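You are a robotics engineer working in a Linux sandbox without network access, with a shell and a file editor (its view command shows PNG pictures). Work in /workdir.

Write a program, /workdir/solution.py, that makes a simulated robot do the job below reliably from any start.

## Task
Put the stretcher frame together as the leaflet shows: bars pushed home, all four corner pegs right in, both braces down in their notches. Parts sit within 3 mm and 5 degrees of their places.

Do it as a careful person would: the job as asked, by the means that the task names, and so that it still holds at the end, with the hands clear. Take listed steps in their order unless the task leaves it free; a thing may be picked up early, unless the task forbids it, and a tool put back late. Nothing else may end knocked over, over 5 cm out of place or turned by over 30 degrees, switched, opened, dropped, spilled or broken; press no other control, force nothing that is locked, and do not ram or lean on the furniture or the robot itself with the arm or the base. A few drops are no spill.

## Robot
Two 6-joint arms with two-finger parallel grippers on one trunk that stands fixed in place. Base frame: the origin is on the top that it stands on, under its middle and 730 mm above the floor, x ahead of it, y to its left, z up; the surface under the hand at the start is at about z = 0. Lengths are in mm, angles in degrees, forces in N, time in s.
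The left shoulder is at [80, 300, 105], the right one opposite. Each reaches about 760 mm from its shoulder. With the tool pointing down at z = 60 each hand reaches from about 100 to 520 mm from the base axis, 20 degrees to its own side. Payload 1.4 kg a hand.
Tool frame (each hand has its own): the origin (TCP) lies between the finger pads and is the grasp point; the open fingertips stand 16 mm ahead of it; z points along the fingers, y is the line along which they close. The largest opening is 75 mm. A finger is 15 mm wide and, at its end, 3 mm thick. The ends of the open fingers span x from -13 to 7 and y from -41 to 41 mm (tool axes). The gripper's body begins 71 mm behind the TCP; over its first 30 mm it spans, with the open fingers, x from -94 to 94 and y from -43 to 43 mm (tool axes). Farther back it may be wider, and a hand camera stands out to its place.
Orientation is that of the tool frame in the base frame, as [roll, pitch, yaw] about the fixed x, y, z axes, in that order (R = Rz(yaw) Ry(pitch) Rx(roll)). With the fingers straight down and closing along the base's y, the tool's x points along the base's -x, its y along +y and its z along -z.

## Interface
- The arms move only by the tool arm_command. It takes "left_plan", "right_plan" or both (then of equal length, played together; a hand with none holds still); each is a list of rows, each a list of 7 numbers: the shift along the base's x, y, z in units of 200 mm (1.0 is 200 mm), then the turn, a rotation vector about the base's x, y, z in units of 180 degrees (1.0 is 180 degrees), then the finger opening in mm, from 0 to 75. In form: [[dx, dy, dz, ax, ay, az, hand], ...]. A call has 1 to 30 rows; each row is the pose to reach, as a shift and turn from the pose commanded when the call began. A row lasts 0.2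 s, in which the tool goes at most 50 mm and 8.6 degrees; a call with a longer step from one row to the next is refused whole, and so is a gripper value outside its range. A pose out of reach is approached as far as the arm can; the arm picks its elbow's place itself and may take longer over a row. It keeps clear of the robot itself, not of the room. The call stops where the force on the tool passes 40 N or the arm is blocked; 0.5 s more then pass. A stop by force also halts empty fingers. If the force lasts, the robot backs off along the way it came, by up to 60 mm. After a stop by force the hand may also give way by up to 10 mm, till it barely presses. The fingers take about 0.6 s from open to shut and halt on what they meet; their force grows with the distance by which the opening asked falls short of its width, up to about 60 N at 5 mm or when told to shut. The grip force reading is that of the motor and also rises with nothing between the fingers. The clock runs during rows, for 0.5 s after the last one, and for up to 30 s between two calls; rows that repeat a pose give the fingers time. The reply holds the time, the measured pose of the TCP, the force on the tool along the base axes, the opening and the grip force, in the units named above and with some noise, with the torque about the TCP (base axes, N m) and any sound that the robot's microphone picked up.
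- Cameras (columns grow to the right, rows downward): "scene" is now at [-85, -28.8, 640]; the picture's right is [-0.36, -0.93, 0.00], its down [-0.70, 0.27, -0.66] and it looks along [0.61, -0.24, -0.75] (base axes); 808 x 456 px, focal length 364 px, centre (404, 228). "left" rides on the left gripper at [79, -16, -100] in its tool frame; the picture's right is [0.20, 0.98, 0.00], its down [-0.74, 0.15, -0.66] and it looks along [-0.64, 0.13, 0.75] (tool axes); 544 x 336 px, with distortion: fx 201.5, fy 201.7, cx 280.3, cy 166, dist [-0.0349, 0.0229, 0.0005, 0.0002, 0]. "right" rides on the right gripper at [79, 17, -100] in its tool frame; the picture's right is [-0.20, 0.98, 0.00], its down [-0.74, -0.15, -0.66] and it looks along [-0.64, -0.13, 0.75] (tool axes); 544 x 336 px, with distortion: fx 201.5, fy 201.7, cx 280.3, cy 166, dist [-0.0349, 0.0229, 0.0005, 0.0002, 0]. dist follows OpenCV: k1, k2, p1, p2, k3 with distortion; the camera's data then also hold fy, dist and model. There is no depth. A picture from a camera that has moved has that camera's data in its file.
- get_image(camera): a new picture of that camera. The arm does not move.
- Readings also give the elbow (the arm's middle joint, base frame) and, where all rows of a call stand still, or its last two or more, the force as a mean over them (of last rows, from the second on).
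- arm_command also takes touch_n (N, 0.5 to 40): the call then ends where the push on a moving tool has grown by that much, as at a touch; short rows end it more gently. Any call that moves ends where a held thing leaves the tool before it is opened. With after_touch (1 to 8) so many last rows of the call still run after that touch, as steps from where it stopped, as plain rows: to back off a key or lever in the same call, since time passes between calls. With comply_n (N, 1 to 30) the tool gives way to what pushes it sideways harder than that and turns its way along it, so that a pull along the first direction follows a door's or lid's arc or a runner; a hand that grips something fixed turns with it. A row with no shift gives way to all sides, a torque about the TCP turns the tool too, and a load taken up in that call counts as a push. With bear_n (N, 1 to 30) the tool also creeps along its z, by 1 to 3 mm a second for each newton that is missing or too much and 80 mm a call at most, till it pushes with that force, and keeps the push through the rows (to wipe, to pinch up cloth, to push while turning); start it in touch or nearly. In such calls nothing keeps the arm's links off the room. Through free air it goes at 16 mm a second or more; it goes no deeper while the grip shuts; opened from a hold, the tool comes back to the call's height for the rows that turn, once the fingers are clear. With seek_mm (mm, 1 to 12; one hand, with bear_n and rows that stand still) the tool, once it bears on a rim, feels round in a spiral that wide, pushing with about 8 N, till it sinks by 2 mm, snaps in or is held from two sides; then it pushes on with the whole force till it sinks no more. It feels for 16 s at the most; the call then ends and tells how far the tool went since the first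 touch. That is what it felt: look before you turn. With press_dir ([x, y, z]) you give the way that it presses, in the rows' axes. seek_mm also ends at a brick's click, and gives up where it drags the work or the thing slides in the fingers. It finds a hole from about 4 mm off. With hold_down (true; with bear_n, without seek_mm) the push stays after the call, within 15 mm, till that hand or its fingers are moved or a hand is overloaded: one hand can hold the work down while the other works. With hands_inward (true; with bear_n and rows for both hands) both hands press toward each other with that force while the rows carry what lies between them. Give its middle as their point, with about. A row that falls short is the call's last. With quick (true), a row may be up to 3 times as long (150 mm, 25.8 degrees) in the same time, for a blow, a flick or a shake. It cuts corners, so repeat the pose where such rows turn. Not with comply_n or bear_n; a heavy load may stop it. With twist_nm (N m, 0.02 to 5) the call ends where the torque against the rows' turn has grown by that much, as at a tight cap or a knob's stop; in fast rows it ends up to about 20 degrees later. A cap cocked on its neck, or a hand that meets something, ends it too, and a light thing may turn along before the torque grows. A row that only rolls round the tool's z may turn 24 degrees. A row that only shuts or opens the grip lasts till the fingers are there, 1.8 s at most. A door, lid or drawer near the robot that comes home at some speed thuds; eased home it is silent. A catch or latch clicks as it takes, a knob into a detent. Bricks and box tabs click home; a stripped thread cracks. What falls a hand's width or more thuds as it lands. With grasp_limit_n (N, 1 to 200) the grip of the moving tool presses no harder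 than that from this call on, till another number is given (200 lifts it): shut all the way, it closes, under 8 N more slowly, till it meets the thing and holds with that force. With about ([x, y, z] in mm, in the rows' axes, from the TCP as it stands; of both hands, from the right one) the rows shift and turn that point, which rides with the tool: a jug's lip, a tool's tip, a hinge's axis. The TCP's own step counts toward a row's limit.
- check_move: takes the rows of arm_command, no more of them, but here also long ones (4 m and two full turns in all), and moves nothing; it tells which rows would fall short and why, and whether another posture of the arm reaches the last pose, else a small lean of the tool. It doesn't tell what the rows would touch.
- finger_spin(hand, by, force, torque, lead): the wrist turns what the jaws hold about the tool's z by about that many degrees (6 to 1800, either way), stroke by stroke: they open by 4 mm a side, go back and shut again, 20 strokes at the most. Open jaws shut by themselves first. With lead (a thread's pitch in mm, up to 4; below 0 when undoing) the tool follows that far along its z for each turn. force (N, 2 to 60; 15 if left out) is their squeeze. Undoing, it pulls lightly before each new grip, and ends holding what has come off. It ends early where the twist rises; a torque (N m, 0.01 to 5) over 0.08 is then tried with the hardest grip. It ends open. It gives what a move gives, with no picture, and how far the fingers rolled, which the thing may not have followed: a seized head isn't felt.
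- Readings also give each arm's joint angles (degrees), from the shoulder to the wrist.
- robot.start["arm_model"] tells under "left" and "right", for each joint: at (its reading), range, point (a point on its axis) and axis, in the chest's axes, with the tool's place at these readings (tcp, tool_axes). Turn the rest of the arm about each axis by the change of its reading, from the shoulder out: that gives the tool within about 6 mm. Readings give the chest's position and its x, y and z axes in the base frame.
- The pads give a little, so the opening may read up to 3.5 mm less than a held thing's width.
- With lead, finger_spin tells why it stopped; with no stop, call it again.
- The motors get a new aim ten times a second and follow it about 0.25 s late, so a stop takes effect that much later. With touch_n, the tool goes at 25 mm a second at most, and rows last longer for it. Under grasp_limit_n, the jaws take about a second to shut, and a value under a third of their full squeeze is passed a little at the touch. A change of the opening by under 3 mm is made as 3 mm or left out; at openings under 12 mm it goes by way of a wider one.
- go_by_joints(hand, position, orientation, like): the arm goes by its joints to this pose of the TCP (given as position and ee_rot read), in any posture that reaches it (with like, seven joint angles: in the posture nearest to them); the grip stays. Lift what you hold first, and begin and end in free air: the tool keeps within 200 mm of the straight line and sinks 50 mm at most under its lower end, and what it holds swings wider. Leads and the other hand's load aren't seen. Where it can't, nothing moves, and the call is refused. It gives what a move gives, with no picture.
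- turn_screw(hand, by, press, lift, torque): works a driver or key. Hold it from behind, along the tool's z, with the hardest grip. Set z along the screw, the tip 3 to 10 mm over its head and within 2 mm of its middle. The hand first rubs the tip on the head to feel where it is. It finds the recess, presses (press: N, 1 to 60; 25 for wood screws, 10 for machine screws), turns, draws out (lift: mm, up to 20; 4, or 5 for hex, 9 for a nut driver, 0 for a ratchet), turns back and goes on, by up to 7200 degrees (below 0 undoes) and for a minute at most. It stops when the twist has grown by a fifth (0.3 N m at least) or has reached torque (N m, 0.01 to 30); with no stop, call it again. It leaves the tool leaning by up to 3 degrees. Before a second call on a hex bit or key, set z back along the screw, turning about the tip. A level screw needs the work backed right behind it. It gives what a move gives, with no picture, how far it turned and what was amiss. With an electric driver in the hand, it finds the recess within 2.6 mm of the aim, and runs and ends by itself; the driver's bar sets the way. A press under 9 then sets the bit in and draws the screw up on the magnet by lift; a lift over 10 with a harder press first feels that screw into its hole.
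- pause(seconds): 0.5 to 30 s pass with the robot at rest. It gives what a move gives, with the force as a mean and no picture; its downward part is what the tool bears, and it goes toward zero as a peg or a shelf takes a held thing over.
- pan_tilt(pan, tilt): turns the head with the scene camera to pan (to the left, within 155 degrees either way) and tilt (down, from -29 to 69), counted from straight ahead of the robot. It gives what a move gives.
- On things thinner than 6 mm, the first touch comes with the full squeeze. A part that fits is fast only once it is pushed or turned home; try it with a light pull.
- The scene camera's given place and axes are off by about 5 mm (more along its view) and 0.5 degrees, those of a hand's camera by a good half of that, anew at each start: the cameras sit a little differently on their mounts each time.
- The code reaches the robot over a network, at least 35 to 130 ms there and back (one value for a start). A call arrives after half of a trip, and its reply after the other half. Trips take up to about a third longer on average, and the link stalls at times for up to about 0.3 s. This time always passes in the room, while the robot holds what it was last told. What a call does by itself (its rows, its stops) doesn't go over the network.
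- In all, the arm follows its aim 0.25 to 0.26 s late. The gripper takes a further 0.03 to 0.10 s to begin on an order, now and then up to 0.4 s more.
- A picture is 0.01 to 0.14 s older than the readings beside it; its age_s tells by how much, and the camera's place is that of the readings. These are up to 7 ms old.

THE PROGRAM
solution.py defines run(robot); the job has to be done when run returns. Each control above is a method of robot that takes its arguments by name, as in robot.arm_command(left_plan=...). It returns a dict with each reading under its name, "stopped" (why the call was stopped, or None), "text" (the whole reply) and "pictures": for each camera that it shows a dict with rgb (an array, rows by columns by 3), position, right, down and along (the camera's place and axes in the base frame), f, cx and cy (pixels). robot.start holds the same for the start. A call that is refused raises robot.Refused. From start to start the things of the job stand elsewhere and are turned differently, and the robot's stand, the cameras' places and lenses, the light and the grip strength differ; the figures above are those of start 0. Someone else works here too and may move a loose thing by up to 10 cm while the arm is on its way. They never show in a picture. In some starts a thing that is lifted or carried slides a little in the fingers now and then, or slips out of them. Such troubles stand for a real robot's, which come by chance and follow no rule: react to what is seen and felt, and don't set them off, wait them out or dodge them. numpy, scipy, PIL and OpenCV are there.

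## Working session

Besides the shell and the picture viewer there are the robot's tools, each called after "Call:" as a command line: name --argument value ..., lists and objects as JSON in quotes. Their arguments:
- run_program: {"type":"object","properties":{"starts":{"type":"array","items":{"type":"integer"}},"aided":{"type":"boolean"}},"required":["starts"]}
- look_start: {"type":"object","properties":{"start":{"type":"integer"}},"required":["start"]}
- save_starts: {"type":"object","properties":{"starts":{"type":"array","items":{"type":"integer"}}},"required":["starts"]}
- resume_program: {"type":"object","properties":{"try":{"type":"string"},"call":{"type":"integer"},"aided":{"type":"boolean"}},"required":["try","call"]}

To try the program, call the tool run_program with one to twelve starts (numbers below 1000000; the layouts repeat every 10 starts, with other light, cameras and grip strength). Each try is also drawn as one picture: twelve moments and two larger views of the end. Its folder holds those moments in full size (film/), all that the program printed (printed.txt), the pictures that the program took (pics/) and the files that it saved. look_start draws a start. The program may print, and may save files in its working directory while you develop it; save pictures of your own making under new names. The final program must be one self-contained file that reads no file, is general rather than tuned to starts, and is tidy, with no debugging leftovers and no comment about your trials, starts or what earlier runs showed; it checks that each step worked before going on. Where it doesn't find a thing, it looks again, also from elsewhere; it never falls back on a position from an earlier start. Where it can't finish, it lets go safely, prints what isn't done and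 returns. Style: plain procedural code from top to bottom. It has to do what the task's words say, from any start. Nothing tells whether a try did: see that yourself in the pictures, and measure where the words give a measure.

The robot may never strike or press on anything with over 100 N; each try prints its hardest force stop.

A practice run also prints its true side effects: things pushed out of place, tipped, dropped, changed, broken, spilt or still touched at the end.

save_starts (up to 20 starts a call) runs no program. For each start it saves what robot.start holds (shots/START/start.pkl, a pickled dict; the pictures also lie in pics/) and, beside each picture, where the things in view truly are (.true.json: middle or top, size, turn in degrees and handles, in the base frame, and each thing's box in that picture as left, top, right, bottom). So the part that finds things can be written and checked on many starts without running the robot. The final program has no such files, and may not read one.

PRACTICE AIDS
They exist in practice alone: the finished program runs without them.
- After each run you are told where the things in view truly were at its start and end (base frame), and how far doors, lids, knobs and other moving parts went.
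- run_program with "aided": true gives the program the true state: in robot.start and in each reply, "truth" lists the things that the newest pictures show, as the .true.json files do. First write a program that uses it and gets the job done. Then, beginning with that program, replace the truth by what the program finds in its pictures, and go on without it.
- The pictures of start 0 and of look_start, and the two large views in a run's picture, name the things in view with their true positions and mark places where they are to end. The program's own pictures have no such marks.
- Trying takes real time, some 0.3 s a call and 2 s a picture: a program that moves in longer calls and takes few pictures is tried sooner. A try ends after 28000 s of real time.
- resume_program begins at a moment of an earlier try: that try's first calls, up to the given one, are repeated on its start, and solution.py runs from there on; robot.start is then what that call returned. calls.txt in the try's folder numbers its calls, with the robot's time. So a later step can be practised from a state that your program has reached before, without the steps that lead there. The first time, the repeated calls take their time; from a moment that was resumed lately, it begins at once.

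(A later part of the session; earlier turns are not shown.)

Call:
run_program --starts '[30,31,32,33,35,37]'

```text
start 30: the program ran to its end; ended at 3535 s after 1906 calls; force stops 0; side effects: none; picture: runs/019_start30/film.png
truly, at the start (base frame, mm): long stretcher bar middle [250.0, -305.0, 23.0], turned 90.0 degrees; long stretcher bar middle [375.0, -680.0, 23.0], turned -179.0 degrees; short stretcher bar middle [385.0, -530.0, 23.0], turned 88.0 degrees; short stretcher bar middle [365.0, -80.0, 23.0], turned 92.0 degrees; short cross brace middle [375.0, -605.0, 18.0], turned 180.0 degrees; long cross brace middle [375.0, -5.0, 18.0], turned 180.0 degrees; corner peg middle [460.0, 80.0, 32.0], turned 90.0 degrees; corner peg middle [410.0, 80.0, 32.0], turned 90.0 degrees; corner peg middle [360.0, 80.0, 32.0], turned 90.0 degrees; corner peg middle [310.0, 80.0, 32.0], turned 90.0 degrees; leaflet middle [17.0, -629.0, 133.0], turned 89.0 degrees; peg holder middle [385.0, 80.0, 24.0], turned 90.0 degrees; work board middle [375.0, -305.0, 6.0], turned 90.0 degrees
truly, at the end (base frame, mm): long stretcher bar middle [259.0, -302.0, 23.0], turned 89.0 degrees; long stretcher bar middle [464.0, -306.0, 23.0], turned 89.0 degrees; short stretcher bar middle [361.0, -437.0, 23.0], turned 89.0 degrees; short stretcher bar middle [364.0, -172.0, 23.0], turned 89.0 degrees; short cross brace middle [362.0, -304.0, 28.0], turned 179.0 degrees; long cross brace middle [363.0, -304.0, 28.0], turned 89.0 degrees; corner peg middle [462.0, -438.0, 30.0], turned 14.0 degrees; corner peg middle [466.0, -174.0, 30.0], turned 44.0 degrees; corner peg middle [258.0, -435.0, 30.0], turned 14.0 degrees; corner peg middle [261.0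, -170.0, 30.0], turned 44.0 degrees; peg holder middle [384.0, 83.0, 24.0], turned 91.0 degrees; work board middle [375.0, -305.0, 6.0], turned 90.0 degrees; leaflet middle [17.0, -629.0, 133.0], turned 89.0 degrees
[864] Trouble: the long brace doesn't go down
[975] Trouble: the long brace doesn't go down
[1079] Trouble: the long brace doesn't go down
[1438] Trouble: the long brace doesn't go down
[1510] Trouble: the long brace doesn't go down
[1567] Trouble: the long brace doesn't go down
[1673] Trouble: the long brace doesn't go down
[1905] The frame is together.

start 31: the program ran to its end; ended at 4216 s after 2201 calls; force stops 0; side effects: none; picture: runs/019_start31/film.png
truly, at the start (base frame, mm): long stretcher bar middle [251.0, -314.0, 23.0], turned 89.0 degrees; long stretcher bar middle [369.0, -691.0, 23.0], turned 180.0 degrees; short stretcher bar middle [382.0, -542.0, 23.0], turned 87.0 degrees; short stretcher bar middle [371.0, -91.0, 23.0], turned 91.0 degrees; short cross brace middle [371.0, -616.0, 18.0], turned 179.0 degrees; long cross brace middle [382.0, -16.0, 18.0], turned 179.0 degrees; corner peg middle [469.0, 67.0, 32.0], turned 89.0 degrees; corner peg middle [419.0, 68.0, 32.0], turned 89.0 degrees; corner peg middle [369.0, 69.0, 32.0], turned 89.0 degrees; corner peg middle [319.0, 70.0, 32.0], turned 89.0 degrees; work board middle [376.0, -316.0, 6.0], turned 89.0 degrees; peg holder middle [394.0, 68.0, 24.0], turned 89.0 degrees
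truly, at the end (base frame, mm): long stretcher bar middle [263.0, -315.0, 23.0], turned 90.0 degrees; long stretcher bar middle [468.0, -317.0, 23.0], turned 90.0 degrees; short stretcher bar middle [367.0, -449.0, 23.0], turned 90.0 degrees; short stretcher bar middle [365.0, -184.0, 23.0], turned 90.0 degrees; short cross brace middle [366.0, -317.0, 28.0], turned 179.0 degrees; long cross brace middle [388.0, -96.0, 18.0], turned -2.0 degrees; corner peg middle [469.0, -450.0, 30.0], turned 16.0 degrees; corner peg middle [467.0, -185.0, 30.0], turned 45.0 degrees; corner peg middle [265.0, -448.0, 30.0], turned 15.0 degrees; corner peg middle [262.0, -183.0, 30.0], turned 75.0 degrees; peg holder middle [396.0, 71.0, 24.0], turned 90.0 degrees; work board middle [376.0, -316.0, 6.0], turned 89.0 degrees; leaflet middle [24.0, -613.0, 133.0], turned 89.0 degrees
[759] Trouble: the long brace doesn't go down
[830] Trouble: the long brace doesn't go down
[898] Trouble: the hand doesn't get to where it should
[1120] Trouble: the long brace doesn't go down
[1208] Trouble: the long brace doesn't go down
[1294] Trouble: the long brace doesn't go down
[1648] Trouble: the long brace doesn't go down
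[1730] Trouble: the long brace doesn't go down
[1815] Trouble: the long brace doesn't go down
[1895] Trouble: the long brace doesn't go down
[1968] Trouble: the long brace doesn't go down
[2048] Trouble: the long brace doesn't go down
[2162] Trouble: the long brace doesn't go down
[2200] Not done: the long brace isn't down.

start 32: the program ran to its end; ended at 1354 s after 872 calls; force stops 0; side effects: none; picture: runs/019_start32/film.png
truly, at the start (base frame, mm): long stretcher bar middle [254.0, -312.0, 23.0], turned 90.0 degrees; long stretcher bar middle [382.0, -686.0, 23.0], turned -179.0 degrees; short stretcher bar middle [391.0, -536.0, 23.0], turned 88.0 degrees; short stretcher bar middle [368.0, -86.0, 23.0], turned 92.0 degrees; short cross brace middle [381.0, -611.0, 18.0], turned -180.0 degrees; long cross brace middle [377.0, -11.0, 18.0], turned -180.0 degrees; corner peg middle [462.0, 75.0, 32.0], turned 90.0 degrees; corner peg middle [412.0, 75.0, 32.0], turned 90.0 degrees; corner peg middle [362.0, 74.0, 32.0], turned 90.0 degrees; corner peg middle [312.0, 74.0, 32.0], turned 90.0 degrees; work board middle [379.0, -311.0, 6.0], turned 90.0 degrees; peg holder middle [387.0, 74.0, 24.0], turned 90.0 degrees
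truly, at the end (base frame, mm): long stretcher bar middle [217.0, -411.0, 23.0], turned 101.0 degrees; long stretcher bar middle [467.0, -400.0, 23.0], turned 99.0 degrees; short stretcher bar middle [384.0, -536.0, 23.0], turned 89.0 degrees; short stretcher bar middle [341.0, -269.0, 23.0], turned 91.0 degrees; short cross brace middle [381.0, -611.0, 18.0], turned -180.0 degrees; long cross brace middle [377.0, -11.0, 18.0], turned -180.0 degrees; corner peg middle [458.0, 75.0, 32.0], turned 89.0 degrees; corner peg middle [409.0, 76.0, 32.0], turned 89.0 degrees; corner peg middle [358.0, 76.0, 32.0], turned 92.0 degrees; corner peg middle [199.0, -289.0, 41.0], turned 102.0 degrees; peg holder middle [384.0, 76.0, 24.0], turned 89.0 degrees; work board middle [379.0, -311.0, 6.0], turned 90.0 degrees; leaflet middle [45.0, -623.0, 133.0], turned 84.0 degrees
[389] Trouble: the peg isn't where it was
[457] Trouble: the hand doesn't get to where it should
[525] Trouble: the short bar isn't where it was
[530] found A [ 228.8 -328.9  -80.6] -> [ 251.5 -236.2  -80.8]
[530] found B [ 454.2 -323.3  -89.2] -> [ 478.7 -233.2  -89. ]
[530] found S1 [ 354.3 -457.7    1.2] -> [ 377.1 -366.9    0.7]
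[593] Trouble: the hand's camera shows too little of what should be there
[598] found B [ 476.2 -233.4  -89.1] -> [ 466.3 -409.8  -80.3]
[598] found A [ 250.9 -236.9  -81. ] -> [ 310.5 -279.9    1.2]
[620] found S0 [ 372.3 -102.     0.5] -> [ 222.1 -458.2  -79.1]
[630] Trouble: the long bar is nowhere to be seen
[655] Trouble: the long bar is nowhere to be seen
[660] found A [ 310.5 -279.9    1.2] -> [ 309.4 -279.8    0.8]
[692] Trouble: the long bar is nowhere to be seen
[717] Trouble: the long bar is nowhere to be seen
[722] found A [ 309.4 -279.8    0.8] -> [ 309.7 -279.5    1. ]
[732] Trouble: the short bar isn't where it was
[747] found S0 [ 222.  -456.3  -79.7] -> [ 222.1 -458.4  -78.9]
[779] Trouble: the long bar is nowhere to be seen
[784] found A [ 308.1 -280.3 -178.7] -> [ 309.  -279.5 -179. ]
[816] Trouble: the long bar is nowhere to be seen
[821] found A [ 307.5 -280.5 -178.6] -> [ 309.3 -279.8 -178.8]
[831] Trouble: the short bar isn't where it was
[846] found S0 [ 221.8 -456.5  -79.5] -> [ 221.9 -458.7  -78.8]
[868] found A [ 306.9 -280.5 -178.6] -> [ 310.3 -279.2 -179.2]
[870] Trouble: the short bar isn't where it was
[871] Not done: the first long bar isn't laid out; a short bar isn't home; a short bar isn't home; the second long bar isn't home; a corner peg isn't in; a corner peg isn't in; a corner peg isn't in; a corner peg isn't in; the short brace isn't down; the long brace isn't down.

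start 33: the program ran to its end; ended at 1268 s after 728 calls; force stops 0; side effects: none; picture: runs/019_start33/film.png
truly, at the start (base frame, mm): long stretcher bar middle [250.0, -305.0, 23.0], turned 90.0 degrees; long stretcher bar middle [375.0, -680.0, 23.0], turned -179.0 degrees; short stretcher bar middle [385.0, -530.0, 23.0], turned 88.0 degrees; short stretcher bar middle [365.0, -80.0, 23.0], turned 92.0 degrees; short cross brace middle [375.0, -605.0, 18.0], turned 180.0 degrees; long cross brace middle [375.0, -5.0, 18.0], turned 180.0 degrees; corner peg middle [460.0, 80.0, 32.0], turned 90.0 degrees; corner peg middle [410.0, 80.0, 32.0], turned 90.0 degrees; corner peg middle [360.0, 80.0, 32.0], turned 90.0 degrees; corner peg middle [310.0, 80.0, 32.0], turned 90.0 degrees; work board middle [375.0, -305.0, 6.0], turned 90.0 degrees; peg holder middle [385.0, 80.0, 24.0], turned 90.0 degrees
truly, at the end (base frame, mm): long stretcher bar middle [247.0, -303.0, 23.0], turned 90.0 degrees; long stretcher bar middle [452.0, -304.0, 23.0], turned 90.0 degrees; short stretcher bar middle [350.0, -436.0, 23.0], turned 90.0 degrees; short stretcher bar middle [351.0, -172.0, 23.0], turned 90.0 degrees; short cross brace middle [350.0, -303.0, 28.0], turned 180.0 degrees; long cross brace middle [351.0, -303.0, 28.0], turned 90.0 degrees; corner peg middle [452.0, -436.0, 30.0], turned 24.0 degrees; corner peg middle [453.0, -172.0, 30.0], turned 58.0 degrees; corner peg middle [247.0, -435.0, 30.0], turned 15.0 degrees; corner peg middle [248.0, -171.0, 30.0], turned 75.0 degrees; peg holder middle [386.0, 85.0, 24.0], turned 89.0 degrees; work board middle [375.0, -305.0, 6.0], turned 90.0 degrees; leaflet middle [65.0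, -661.0, 133.0], turned 95.0 degrees
[727] The frame is together.

start 35: the program ran to its end; ended at 1081 s after 695 calls; force stops 0; side effects: none; picture: runs/019_start35/film.png
truly, at the start (base frame, mm): long stretcher bar middle [306.0, -292.0, 23.0], turned 90.0 degrees; long stretcher bar middle [433.0, -666.0, 23.0], turned -179.0 degrees; short stretcher bar middle [442.0, -516.0, 23.0], turned 88.0 degrees; short stretcher bar middle [419.0, -66.0, 23.0], turned 92.0 degrees; short cross brace middle [433.0, -591.0, 18.0], turned -180.0 degrees; long cross brace middle [428.0, 9.0, 18.0], turned -180.0 degrees; corner peg middle [513.0, 94.0, 32.0], turned 90.0 degrees; corner peg middle [463.0, 94.0, 32.0], turned 90.0 degrees; corner peg middle [413.0, 93.0, 32.0], turned 90.0 degrees; corner peg middle [363.0, 93.0, 32.0], turned 90.0 degrees; leaflet middle [83.0, -636.0, 133.0], turned 101.0 degrees; peg holder middle [438.0, 94.0, 24.0], turned 90.0 degrees; work board middle [431.0, -291.0, 6.0], turned 90.0 degrees; tape measure middle [-145.0, -885.0, 33.0], turned -70.0 degrees
truly, at the end (base frame, mm): long stretcher bar middle [272.0, -292.0, 23.0], turned 91.0 degrees; long stretcher bar middle [476.0, -289.0, 23.0], turned 91.0 degrees; short stretcher bar middle [376.0, -422.0, 23.0], turned 91.0 degrees; short stretcher bar middle [372.0, -159.0, 23.0], turned 91.0 degrees; short cross brace middle [433.0, -591.0, 18.0], turned -180.0 degrees; long cross brace middle [428.0, 9.0, 18.0], turned -180.0 degrees; corner peg middle [515.0, 93.0, 32.0], turned 90.0 degrees; corner peg middle [474.0, -157.0, 30.0], turned 65.0 degrees; corner peg middle [274.0, -423.0, 30.0], turned 12.0 degrees; corner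 peg middle [270.0, -160.0, 30.0], turned 76.0 degrees; peg holder middle [440.0, 93.0, 24.0], turned 90.0 degrees; leaflet middle [83.0, -636.0, 133.0], turned 101.0 degrees; work board middle [431.0, -291.0, 6.0], turned 90.0 degrees
[512] Trouble: a peg is out of reach
[525] Trouble: a peg is out of reach
[538] Trouble: a peg is out of reach
[551] Trouble: a peg is out of reach
[564] Trouble: a peg is out of reach
[602] Trouble: a peg is out of reach
[615] Trouble: a peg is out of reach
[628] Trouble: a peg is out of reach
[641] Trouble: a peg is out of reach
[654] Trouble: a peg is out of reach
[667] Trouble: a peg is out of reach
[680] Trouble: a peg is out of reach
[693] Trouble: a peg is out of reach
[694] Not done: a corner peg isn't in; the short brace isn't down; the long brace isn't down.

start 37: the program ran to its end; ended at 1273 s after 719 calls; force stops 0; side effects: none; picture: runs/019_start37/film.png
truly, at the start (base frame, mm): long stretcher bar middle [247.0, -304.0, 23.0], turned 90.0 degrees; long stretcher bar middle [372.0, -679.0, 23.0], turned -179.0 degrees; short stretcher bar middle [382.0, -529.0, 23.0], turned 88.0 degrees; short stretcher bar middle [363.0, -79.0, 23.0], turned 92.0 degrees; short cross brace middle [372.0, -604.0, 18.0], turned 180.0 degrees; long cross brace middle [373.0, -4.0, 18.0], turned 180.0 degrees; corner peg middle [458.0, 80.0, 32.0], turned 90.0 degrees; corner peg middle [408.0, 81.0, 32.0], turned 90.0 degrees; corner peg middle [358.0, 81.0, 32.0], turned 90.0 degrees; corner peg middle [308.0, 81.0, 32.0], turned 90.0 degrees; leaflet middle [29.0, -624.0, 133.0], turned 78.0 degrees; peg holder middle [383.0, 81.0, 24.0], turned 90.0 degrees; work board middle [372.0, -304.0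, 6.0], turned 90.0 degrees
truly, at the end (base frame, mm): long stretcher bar middle [246.0, -303.0, 23.0], turned 90.0 degrees; long stretcher bar middle [451.0, -304.0, 23.0], turned 90.0 degrees; short stretcher bar middle [348.0, -436.0, 23.0], turned 90.0 degrees; short stretcher bar middle [350.0, -172.0, 23.0], turned 90.0 degrees; short cross brace middle [349.0, -303.0, 28.0], turned 180.0 degrees; long cross brace middle [349.0, -303.0, 28.0], turned 90.0 degrees; corner peg middle [449.0, -437.0, 30.0], turned 15.0 degrees; corner peg middle [452.0, -172.0, 30.0], turned 58.0 degrees; corner peg middle [245.0, -435.0, 30.0], turned 15.0 degrees; corner peg middle [248.0, -171.0, 30.0], turned 74.0 degrees; peg holder middle [384.0, 85.0, 24.0], turned 89.0 degrees; work board middle [372.0, -304.0, 6.0], turned 90.0 degrees; leaflet middle [29.0, -624.0, 133.0], turned 78.0 degrees
[718] The frame is together.
```

```bash
cd /workdir; for s in 33 37; do echo == $s; grep -v ' look ' runs/019_start$s/looks.txt | cut -c1-190 | sed -n '/corner peg/,$p'; done
```

```text
== 33
[281] STEP a corner peg isn't in
[285] frame A [ 247.3 -304.9  -89.7] S0 [-0.33, 0.24, -0.01] S1 [-0.35, -1.47, -0.05] B [0.34, -0.26, -0.05]
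[285] gaps [0.3 0.6 1.4 1.2] [-0.1  0.2 -0.2 -0. ] 0.3
[310] frame A [ 247.2 -304.6  -89.7] S0 [-0.36, 0.0, -0.0] S1 [-0.24, -1.22, -0.13] B [0.53, -0.27, -0.02]
[310] gaps [0.  0.6 1.1 1. ] [-0.2  0.1 -0.2 -0.1] 0.5
[310] peg tilt 15 48
[344] hover [-0.3  0.4  3.1]
[348] peg 17.1(8) 10.6(-2) 4.0(-3) -2.0(-2)
[352] STEP a corner peg isn't in
[356] frame A [ 247.3 -305.6  -89.7] S0 [-0.22, 0.87, 0.09] S1 [-0.44, -0.41, -0.14] B [-0.24, -0.09, -0.16]
[356] gaps [0.7 0.8 0.3 1. ] [-0.1  0.4 -0.4 -0. ] -0.2
[356] peg tilt 15 48
[379] hover [0.7 0.2 2.2]
[383] peg 17.1(9) 9.8(-4) 3.5(-4) -1.5(-2)
[387] STEP a corner peg isn't in
[391] frame A [ 245.9 -304.5  -90.1] S0 [0.08, 0.65, 0.28] S1 [0.19, -0.85, -0.1] B [-0.53, 1.32, 0.25]
[391] gaps [0.1 0.6 0.8 1.6] [0.2 0.6 0.3 1.7] -0.5
[406] frame A [ 245.9 -303.8  -90. ] S0 [0.2, -0.14, -0.05] S1 [-0.26, -0.12, -0.02] B [0.23, 1.11, 0.16]
[406] gaps [-0.1  0.   0.2  0. ] [ 0.3  0.5 -0.2  1.7] 0.2
[435] frame A [ 245.8 -303.5  -90.1] S0 [-0.0, -0.05, -0.02] S1 [-0.43, -0.17, 0.04] B [0.18, -0.78, -0.02]
[435] gaps [-0.   0.1  0.4 -0. ] [ 0.2 -0.7 -0.3 -0.4] 0.2
[435] peg tilt 19 48
[482] hover [0.4 0.1 3.1]
[485] peg 14.0(2) 7.0(-3) -1.3(-2)
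[489] STEP a corner peg isn't in
[493] frame A [ 245.3 -304.1  -89.9] S0 [-0.2, 0.01, -0.15] S1 [-0.34, -0.47, -0.18] B [0.5, -0.7, -0.16]
[493] gaps [0.2 0.2 0.3 0.4] [ 0.  -0.1 -0.2 -0.7] 0.5
[493] peg tilt 27 48
[517] hover [0.6 0.2 2.6]
[523] peg 16.0(6) 10.0(-0) 3.4(-0) 0.5(2) 0.4(1) 0.3(1)
[527] STEP the short brace isn't down
[531] frame A [ 244.5 -303.9  -90.3] S0 [-0.34, 0.47, 0.31] S1 [0.49, 0.1, 0.24] B [-0.63, 0.04, 0.19]
[531] gaps [-0.2  0.4  0.4  0.2] [-0.1 -0.1  0.7  0. ] -0.6
[556] hover [-0.4  0.5 13.  -0.4 -0.1 11.9]
[559] short brace 9.1(1) 8.9(3) 9.0(3)
[585] hover [ 0.7  0.1 16.1  0.6  1.1 13.5]
[588] short brace 9.5(-1) 5.2(-0) -0.8(-2)
[591] along [-0.3  0.3  1. ]
[598] frame A [ 244.4 -304.9  -90.1] S0 [0.37, 1.1, 0.05] S1 [-0.06, 0.21, 0.15] B [-0.18, 0.03, -0.04] sb [-0.68, 0.13, -0.03]
[598] left at [-0.9  0.  -0. ]
[608] short brace
[628] along [-0.1  0.3  1.1]
[635] frame A [ 244.7 -305.8  -90.1] S0 [-0.1, 1.49, 0.13] S1 [-0.48, 0.68, 0.2] B [-1.29, -0.21, -0.03] sb [-0.59, 0.71, 0.46]
[635] left at [-0.3  0.1  0. ]
[635] STEP the long brace isn't down
[639] frame A [ 244.6 -305.7  -90.1] S0 [-0.07, 1.19, 0.13] S1 [-0.37, 0.56, 0.27] B [-1.16, -0.12, -0.04] sb [-0.5, 0.44, 0.41]
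[639] gaps [ 1.   0.3 -0.1  0.1] [-0.   0.  -0.4  0.2] -1.2
[673] hover [-0.5 -0.1 14.3 -0.5  0.1 13.2]
[676] long brace 9.2(-1) 8.9(1) 9.2(0)
[685] hover [-0.6  0.4 14.3 -0.6  0.5 12.6]
[688] long brace 9.3(0) 9.0(1) 9.1(0)
[714] hover [ 0.4  1.3 13.6  0.4  0.2 14. ]
[719] long brace 9.2(-1) 4.1(-1) 1.2(-1) 0.9(0) 0.9(-1)
[726] frame A [ 244.6 -305.5  -90. ] S0 [0.48, 0.1, -0.03] S1 [0.0, -0.84, 0.1] B [-0.18, 0.26, -0.13] sb [-0.81, 0.39, 0.17] lb [-0.85, 1.08, -0.14]
[726] left at [-0.5  1.3 -0. ]
[727] The frame is together.
== 37
[241] STEP a corner peg isn't in
[245] frame A [ 253.2 -300.5  -90.1] S0 [-0.57, 0.93, -0.02] S1 [-0.51, -0.91, 0.06] B [0.51, -0.55, 0.02]
[245] gaps [0.8 1.3 1.  0.2] [-0.4 -0.1 -0.3  0. ] 0.5
[263] frame A [ 253.2 -301.1  -90. ] S0 [-0.26, 0.0, -0.18] S1 [-0.58, -0.88, 0.08] B [0.34, -0.41, -0.08]
[263] gaps [ 0.2 -0.1  1.   0.3] [-0.  -0.1 -0.5  0. ] 0.3
[263] peg tilt 15 48
[294] hover [-0.3  0.2  2.4]
[298] peg 13.6(3) 7.9(-3) 2.2(-2) -0.8(-2)
[302] STEP a corner peg isn't in
[306] frame A [ 253.4 -301.8  -90.1] S0 [-0.34, 0.7, -0.09] S1 [-0.56, 0.0, 0.09] B [-0.67, -0.21, -0.15]
[306] gaps [ 0.7 -0.3  0.1  0.5] [-0.2  0.3 -0.5 -0.1] -0.7
[306] peg tilt 15 48
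[334] hover [ 0.3 -0.1  1.9]
[339] peg 14.5(3) 11.1(2) 8.0(0) 3.1(2) 0.1(2)
[343] STEP a corner peg isn't in
[347] frame A [ 252.7 -301.5  -90.3] S0 [-0.38, 0.92, 0.19] S1 [-0.32, 0.27, 0.55] B [-1.35, 0.49, 0.13]
[347] gaps [ 0.4 -0.3  0.6  0. ] [-0.2  0.3 -0.2  1. ] -1.3
[347] peg tilt 23 48
[383] hover [ 0.1 -0.2  1. ]
[387] peg 17.3(7) 10.0(-2) 5.0(-2) -0.3(-2)
[391] STEP a corner peg isn't in
[395] frame A [ 252.1 -301.7  -90. ] S0 [-0.6, 0.36, -0.27] S1 [-0.55, -0.24, 0.09] B [-0.12, 0.28, -0.04]
[395] gaps [ 0.6 -0.5  0.3  0.2] [-0.4  0.8 -0.4  0.6] -0.1
[395] peg tilt 31 48
[429] hover [0.1 0.  1.9]
[433] peg 15.2(4) 10.5(0) 4.5(1) -1.4(-0)
[437] STEP the short brace isn't down
[441] frame A [ 251.5 -301.6  -90.4] S0 [-0.54, 0.87, 0.2] S1 [-0.42, 0.19, 0.45] B [-1.64, 0.2, -0.11]
[441] gaps [ 0.3 -0.7  0.6  0.7] [-0.2  0.8 -0.2  0.3] -1.6
[456] frame A [ 251.4 -302.1  -90.3] S0 [-0.41, 1.04, 0.09] S1 [-0.78, 0.48, 0.4] B [-1.39, -0.36, -0.03]
[456] gaps [ 0.7 -0.4  0.2  0.2] [-0.1  0.1 -0.5  0.3] -1.4
[495] frame A [ 251.3 -302.2  -90.3] S0 [-0.4, 0.71, 0.06] S1 [-0.97, 0.52, 0.42] B [-1.14, -0.45, -0.01]
[495] gaps [ 0.4 -0.5  0.2 -0.2] [-0.1 -0.  -0.7  0.5] -1.1
[541] hover [-0.6  0.1 12.5 -0.6 -0.3 14.2]
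[544] short brace 10.9(2) 10.7(2) 10.6(3)
[570] hover [ 0.4 -0.6 15.6  0.4 -0.4 11.8]
[575] short brace 11.2(0) 8.4(0) 5.3(0) 4.7(2) 4.7(4)
[587] hover [ 0.3 -0.  13.6  0.3  0.1 12.4]
[592] short brace 9.2(-1) 4.3(-1) 2.0(1) 1.3(0) 1.1(1)
[604] along [-0.8 -1.   1.1]
[611] frame A [ 251.3 -300.9  -90.2] S0 [-0.63, -0.3, -0.2] S1 [-1.26, -1.26, 0.23] B [1.19, -0.65, -0.14] sb [-0.85, -1.3, -0.2]
[611] left at [-0.1 -0.7 -0. ]
[611] STEP the long brace isn't down
[615] frame A [ 251.3 -301.   -90.2] S0 [-0.38, -0.22, -0.27] S1 [-1.11, -1.17, 0.2] B [1.09, -0.55, -0.17] sb [-0.69, -1.1, -0.28]
[615] gaps [ 0.1  0.2  1.5 -0.3] [ 0.1  0.1 -0.8  0.1] 1.1
[633] frame A [ 251.6 -300.4  -90.3] S0 [-0.51, -0.25, -0.27] S1 [-1.0, -0.47, -0.1] B [1.09, -0.53, -0.11] sb [-0.65, -1.36, -0.2]
[633] gaps [ 0.   0.1  0.2 -0.5] [-0.1  0.1 -0.7  0.1] 1.1
[662] hover [-2.6  0.5 16.  -2.7  0.8 10.7]
[666] long brace 7.0(-1) 5.7(3) 5.1(3) 5.1(3)
[678] hover [ 1.7  0.1 11.   1.7  1.7 11.4]
[681] long brace 4.8(-1) 4.6(4) 4.8(4)
[707] hover [-0.1 -0.9 11.7 -0.1 -0.6 13.5]
[710] long brace 6.1(-1) 0.4(-1) 0.2(2)
[717] frame A [ 251.8 -299.8  -90.5] S0 [0.02, -0.25, -0.02] S1 [-0.15, -0.95, 0.12] B [0.1, -0.68, -0.19] sb [-1.03, 0.18, -0.11] lb [-0.75, 1.11, -0.03]
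[717] left at [-0.6  1.6 -0. ]
[718] The frame is together.
```

View /workdir/runs/019_start33/film.png

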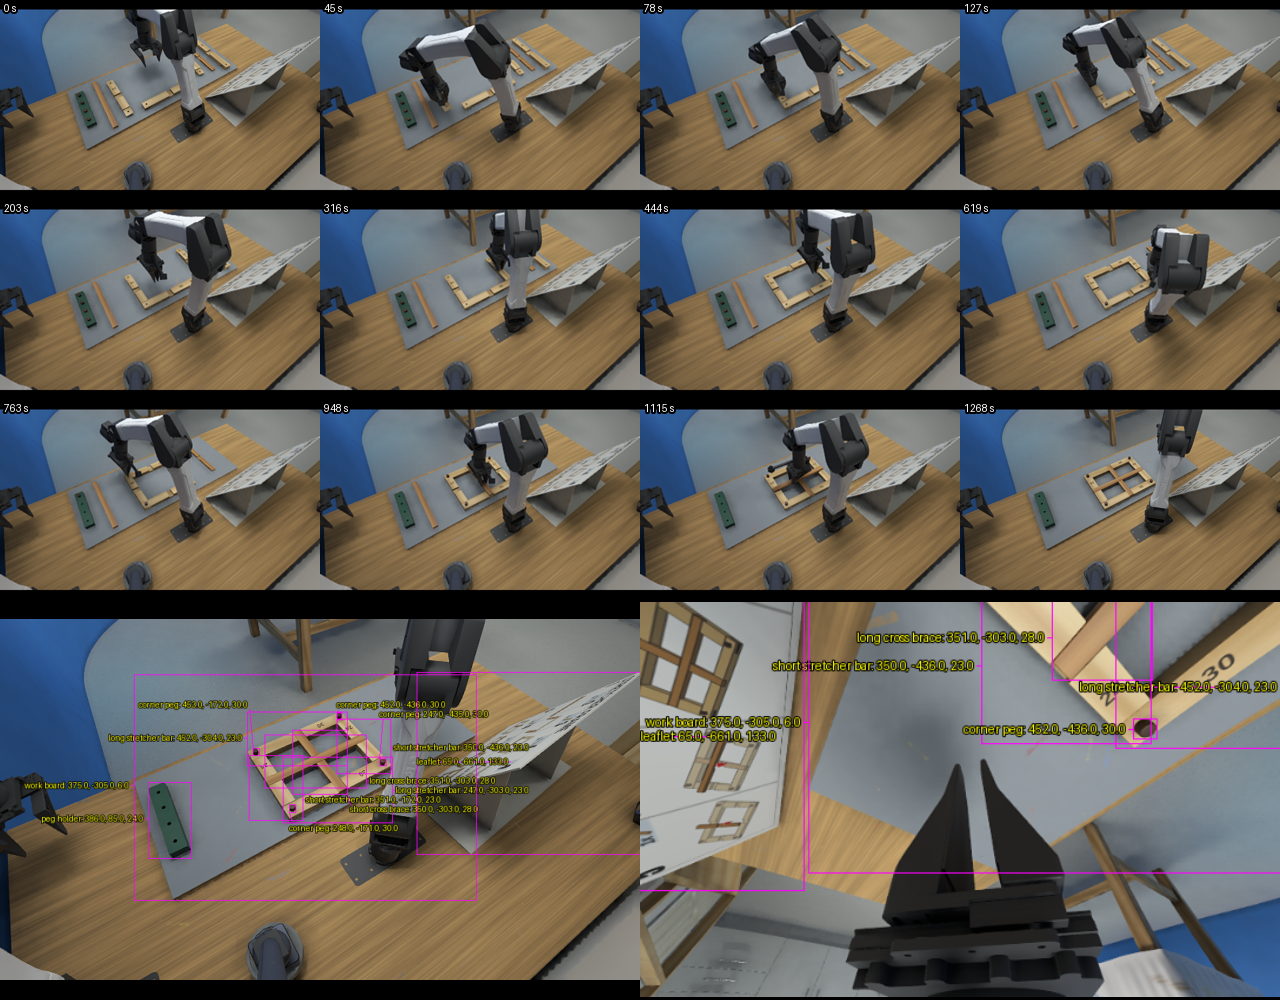

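```bash
cd /workdir; wc -l src/*.py dev/*.py; cat src/10_geom.py src/20_models.py
```

```text
    70 src/10_geom.py
    81 src/20_models.py
   240 src/30_vision.py
    52 src/35_fingers.py
   248 src/40_arm.py
   106 src/45_search.py
   124 src/50_look.py
   231 src/60_hand.py
   310 src/70_job.py
   134 src/80_run.py
    11 dev/crop.py
    68 dev/dbg.py
    35 dev/dv.py
    45 dev/e1.py
    44 dev/e2.py
    15 dev/e3.py
     4 dev/e4.py
    12 dev/grid.py
    41 dev/kin.py
    16 dev/logw.py
    12 dev/mont.py
    27 dev/replay.py
    15 dev/t1.py
    15 dev/t10.py
    23 dev/t11.py
    14 dev/t12.py
     9 dev/t13.py
    18 dev/t14.py
     7 dev/t15.py
    17 dev/t16.py
    26 dev/t17.py
    24 dev/t18.py
    31 dev/t19.py
    21 dev/t2.py
    13 dev/t20.py
    18 dev/t21.py
    21 dev/t3.py
    28 dev/t4.py
    16 dev/t5.py
    54 dev/t6.py
    51 dev/t7.py
    19 dev/t7a.py
    10 dev/t8.py
     7 dev/t9.py
    18 dev/x1.py
    21 dev/x2.py
    23 dev/x3.py
    12 dev/zoom.py
  2457 total
from dataclasses import dataclass, replace
from types import SimpleNamespace

import cv2
import numpy as np
from scipy.spatial.transform import Rotation

X, Y, Z = np.eye(3)


# ---------------------------------------------------------------- poses

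def pose(position=(0, 0, 0), rotation=np.eye(3)):
    T = np.eye(4)
    T[:3, :3], T[:3, 3] = rotation, position
    return T


def turn(axis, degrees):
    return cv2.Rodrigues(np.radians(degrees) * np.asarray(axis, float))[0]


def rotvec(R):
    """The rotation vector of R, in degrees."""
    return np.degrees(Rotation.from_matrix(R).as_rotvec())


def inverse(T):
    return pose(-T[:3, :3].T @ T[:3, 3], T[:3, :3].T)


def place_of(T, points):
    return np.asarray(points, float) @ T[:3, :3].T + T[:3, 3]


def nudged(T, step, pivot=None):
    """T shifted by step[:3] (mm) and turned by step[3:] (degrees) about the pivot."""
    pivot = T[:3, 3] if pivot is None else pivot
    R = turn(step[3:], 1)
    return pose(pivot + R @ (T[:3, 3] - pivot) + step[:3], R @ T[:3, :3])


def lifted(T, mm):
    return pose(mm * Z) @ T


def gap(goal, T):
    """The step that takes T to goal."""
    return np.r_[goal[:3, 3] - T[:3, 3], rotvec(goal[:3, :3] @ T[:3, :3].T)]


def yaw_of(T):
    return np.degrees(np.arctan2(T[1, 0], T[0, 0]))


def wrap(angle, period=360):
    return (angle + period / 2) % period - period / 2


def flat_pose(x, y, z, yaw):
    return pose((x, y, z), turn(Z, yaw))


def norm(v):
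    return float(np.linalg.norm(v))


def unit(v):
    return v / np.linalg.norm(v, axis=-1, keepdims=True)



# ---------------------------------------------------------------- the parts' shapes
# A part's own frame: x along it, z up from its underside (a peg's: from under its head).

BOARD_TOP, BAR_TOP, BAR_HALF, NOTCH_HALF, NOTCH_FLOOR = 12., 20.5, 17.9, 12.55, 9.5
LONG_HOLE, SHORT_HOLE = 132., 102.
BRACE_TOP, BRACE_HALF, BRACE_SEAT, LAP_HALF, LAP_FLOOR = 10.3, 11.9, 10., 12.6, 4.9
HOLDER_TOP, HEAD_TOP, PEG_TIP = 22.5, 11.8, np.array([0, 0, -19.3])
SIZES = {"board": (880, 350, BOARD_TOP), "long bar": (300, 36, BAR_TOP), "short bar": (240, 36, BAR_TOP), "long brace": (299, 24, BRACE_TOP),
         "short brace": (238, 24, BRACE_TOP), "holder": (200, 40, HOLDER_TOP), "peg": (15, 15, HEAD_TOP)}

# Rough colours, as [log brightness, log red/blue, log green/red].
WOOD, BRACE, GREY = np.array([.15, .45, -.16]), np.array([-.05, .68, -.29]), np.array([0., 0, 0])
GREEN, BROWN, TABLE = np.array([-.85, -.2, .35]), np.array([-1.15, .46, -.29]), np.array([-.1, .66, -.23])
SHADE = np.array([-.65, .05, -.02])


def segment(a, b, spacing=1.0):
    """Points along an edge, as rows of [place, step to the next, number]."""
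    a, b = np.array(a, float), np.array(b, float)
    n = max(1, round(norm(b - a) / spacing) - 1)
    t = np.arange(1, n + 1)[:, None] / (n + 1)
    return np.c_[a + t * (b - a), np.tile((b - a) / (n + 1), (n, 1)), np.arange(n) - n // 2]


def circle(x, z, radius, n=32):
    a = np.arange(n) * 2 * np.pi / n
    c, s, zero = radius * np.cos(a), radius * np.sin(a), np.zeros(n)
    return np.c_[x + c, s, z + zero, -s * 2 * np.pi / n, c * 2 * np.pi / n, zero, np.arange(n) * 2]


def extruded(half_outline, half_width, spacing=1.0):
    """The edges of a part whose side view is this outline and its mirror image."""
    outline = list(half_outline) + [(-x, z) for x, z in reversed(half_outline)]
    edges = []
    for (x0, z0), (x1, z1) in zip(outline, outline[1:] + outline[:1]):
        edges.append(segment((x0, -half_width, z0), (x0, half_width, z0), spacing))
        edges += [segment((x0, y, z0), (x1, y, z1), spacing) for y in (-half_width, half_width)]
    return edges


def shape(colour, side, edges, slabs=(), holes=(), rods=(), slot=None):
    """slabs: (x0, x1, half width, z0, z1), mirrored in x, as is the shaded slot; holes: (x, z, radius); rods: (radius, z0, z1)."""
    boxes = np.array([[(a, -y, z0), (b, y, z1)] for x0, x1, y, z0, z1 in slabs
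                      for a, b in (((x0, x1), (-x1, -x0)) if x0 else ((-x1, x1),))])
    edges = edges + [circle(*hole) for hole in holes] + [circle(0, z, r) for r, z0, z1 in rods for z in (z0, z1)]
    return SimpleNamespace(colour=colour, side=side, edges=np.vstack(edges), boxes=boxes, holes=holes, rods=rods, slot=slot)


def long_bar_shape(end=150, slot=114, low=7.1, high=14):
    outline = [(end, 0), (end, low), (slot, low), (slot, high), (end, high), (end, BAR_TOP), (NOTCH_HALF, BAR_TOP), (NOTCH_HALF, NOTCH_FLOOR)]
    slabs = [(0, end, BAR_HALF, 0, low), (0, slot, BAR_HALF, low, NOTCH_FLOOR), (NOTCH_HALF, slot, BAR_HALF, NOTCH_FLOOR, high),
             (NOTCH_HALF, end, BAR_HALF, high, BAR_TOP)]
    return shape(WOOD, WOOD + SHADE, extruded(outline, BAR_HALF), slabs, [(x, BAR_TOP, 4.05) for x in (-LONG_HOLE, LONG_HOLE)],
                 slot=(slot - .1, end - .01, BAR_HALF - .01, low - .01, high + .01))


def short_bar_shape(shoulder=84, taper=115.8, tip=119.8, low=6.9, high=13.5, half=17.8):
    edges = extruded([(shoulder, 0), (shoulder, BAR_TOP), (NOTCH_HALF, BAR_TOP), (NOTCH_HALF, NOTCH_FLOOR)], BAR_HALF)
    for s in (-1, 1):
        edges += [segment((s * tip, 3 - half, z), (s * tip, half - 3, z)) for z in (low + 1.5, high - 1.4)]
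        for z in (low, high):
            edges.append(segment((s * shoulder, -half, z), (s * shoulder, half, z)))
            edges += [segment((s * shoulder, y, z), (s * taper, y, z)) for y in (-half, half)]
    slabs = [(0, shoulder, BAR_HALF, 0, NOTCH_FLOOR), (NOTCH_HALF, shoulder, BAR_HALF, NOTCH_FLOOR, BAR_TOP),
             (shoulder, taper, half, low, high), (shoulder, tip, half - 3, low + 1.5, high - 1.4)]
    return shape(WOOD, WOOD + SHADE, edges, slabs, [(x, high, 3.8) for x in (-SHORT_HOLE, SHORT_HOLE)])


SHAPES = {
    "board": shape(GREY, TABLE + SHADE, extruded([(440, 0), (440, BOARD_TOP)], 175, 2), [(0, 440, 175, 0, BOARD_TOP)]),
    "long bar": long_bar_shape(),
    "short bar": short_bar_shape(),
    "short brace": shape(BRACE, BRACE + SHADE, extruded([(119.2, 0), (119.2, BRACE_TOP), (LAP_HALF, BRACE_TOP), (LAP_HALF, LAP_FLOOR)], BRACE_HALF),
                         [(0, 119.2, BRACE_HALF, 0, LAP_FLOOR), (LAP_HALF, 119.2, BRACE_HALF, LAP_FLOOR, BRACE_TOP)]),
    "long brace": shape(BRACE, BRACE + SHADE, extruded([(LAP_HALF, LAP_FLOOR), (LAP_HALF, 0), (149.5, 0), (149.5, BRACE_TOP)], BRACE_HALF),
                        [(LAP_HALF, 149.5, BRACE_HALF, 0, LAP_FLOOR), (0, 149.5, BRACE_HALF, LAP_FLOOR, BRACE_TOP)]),
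    "holder": shape(GREEN, GREEN, extruded([(100.3, 0), (100.3, HOLDER_TOP)], 20), [(0, 100.3, 20, 0, HOLDER_TOP)]),
    "peg": shape(BROWN, BROWN, [], rods=[(7.3, .2, HEAD_TOP - .5), (3.5, -16.3, .2), (1.9, PEG_TIP[2], -16.3)]),
}
```

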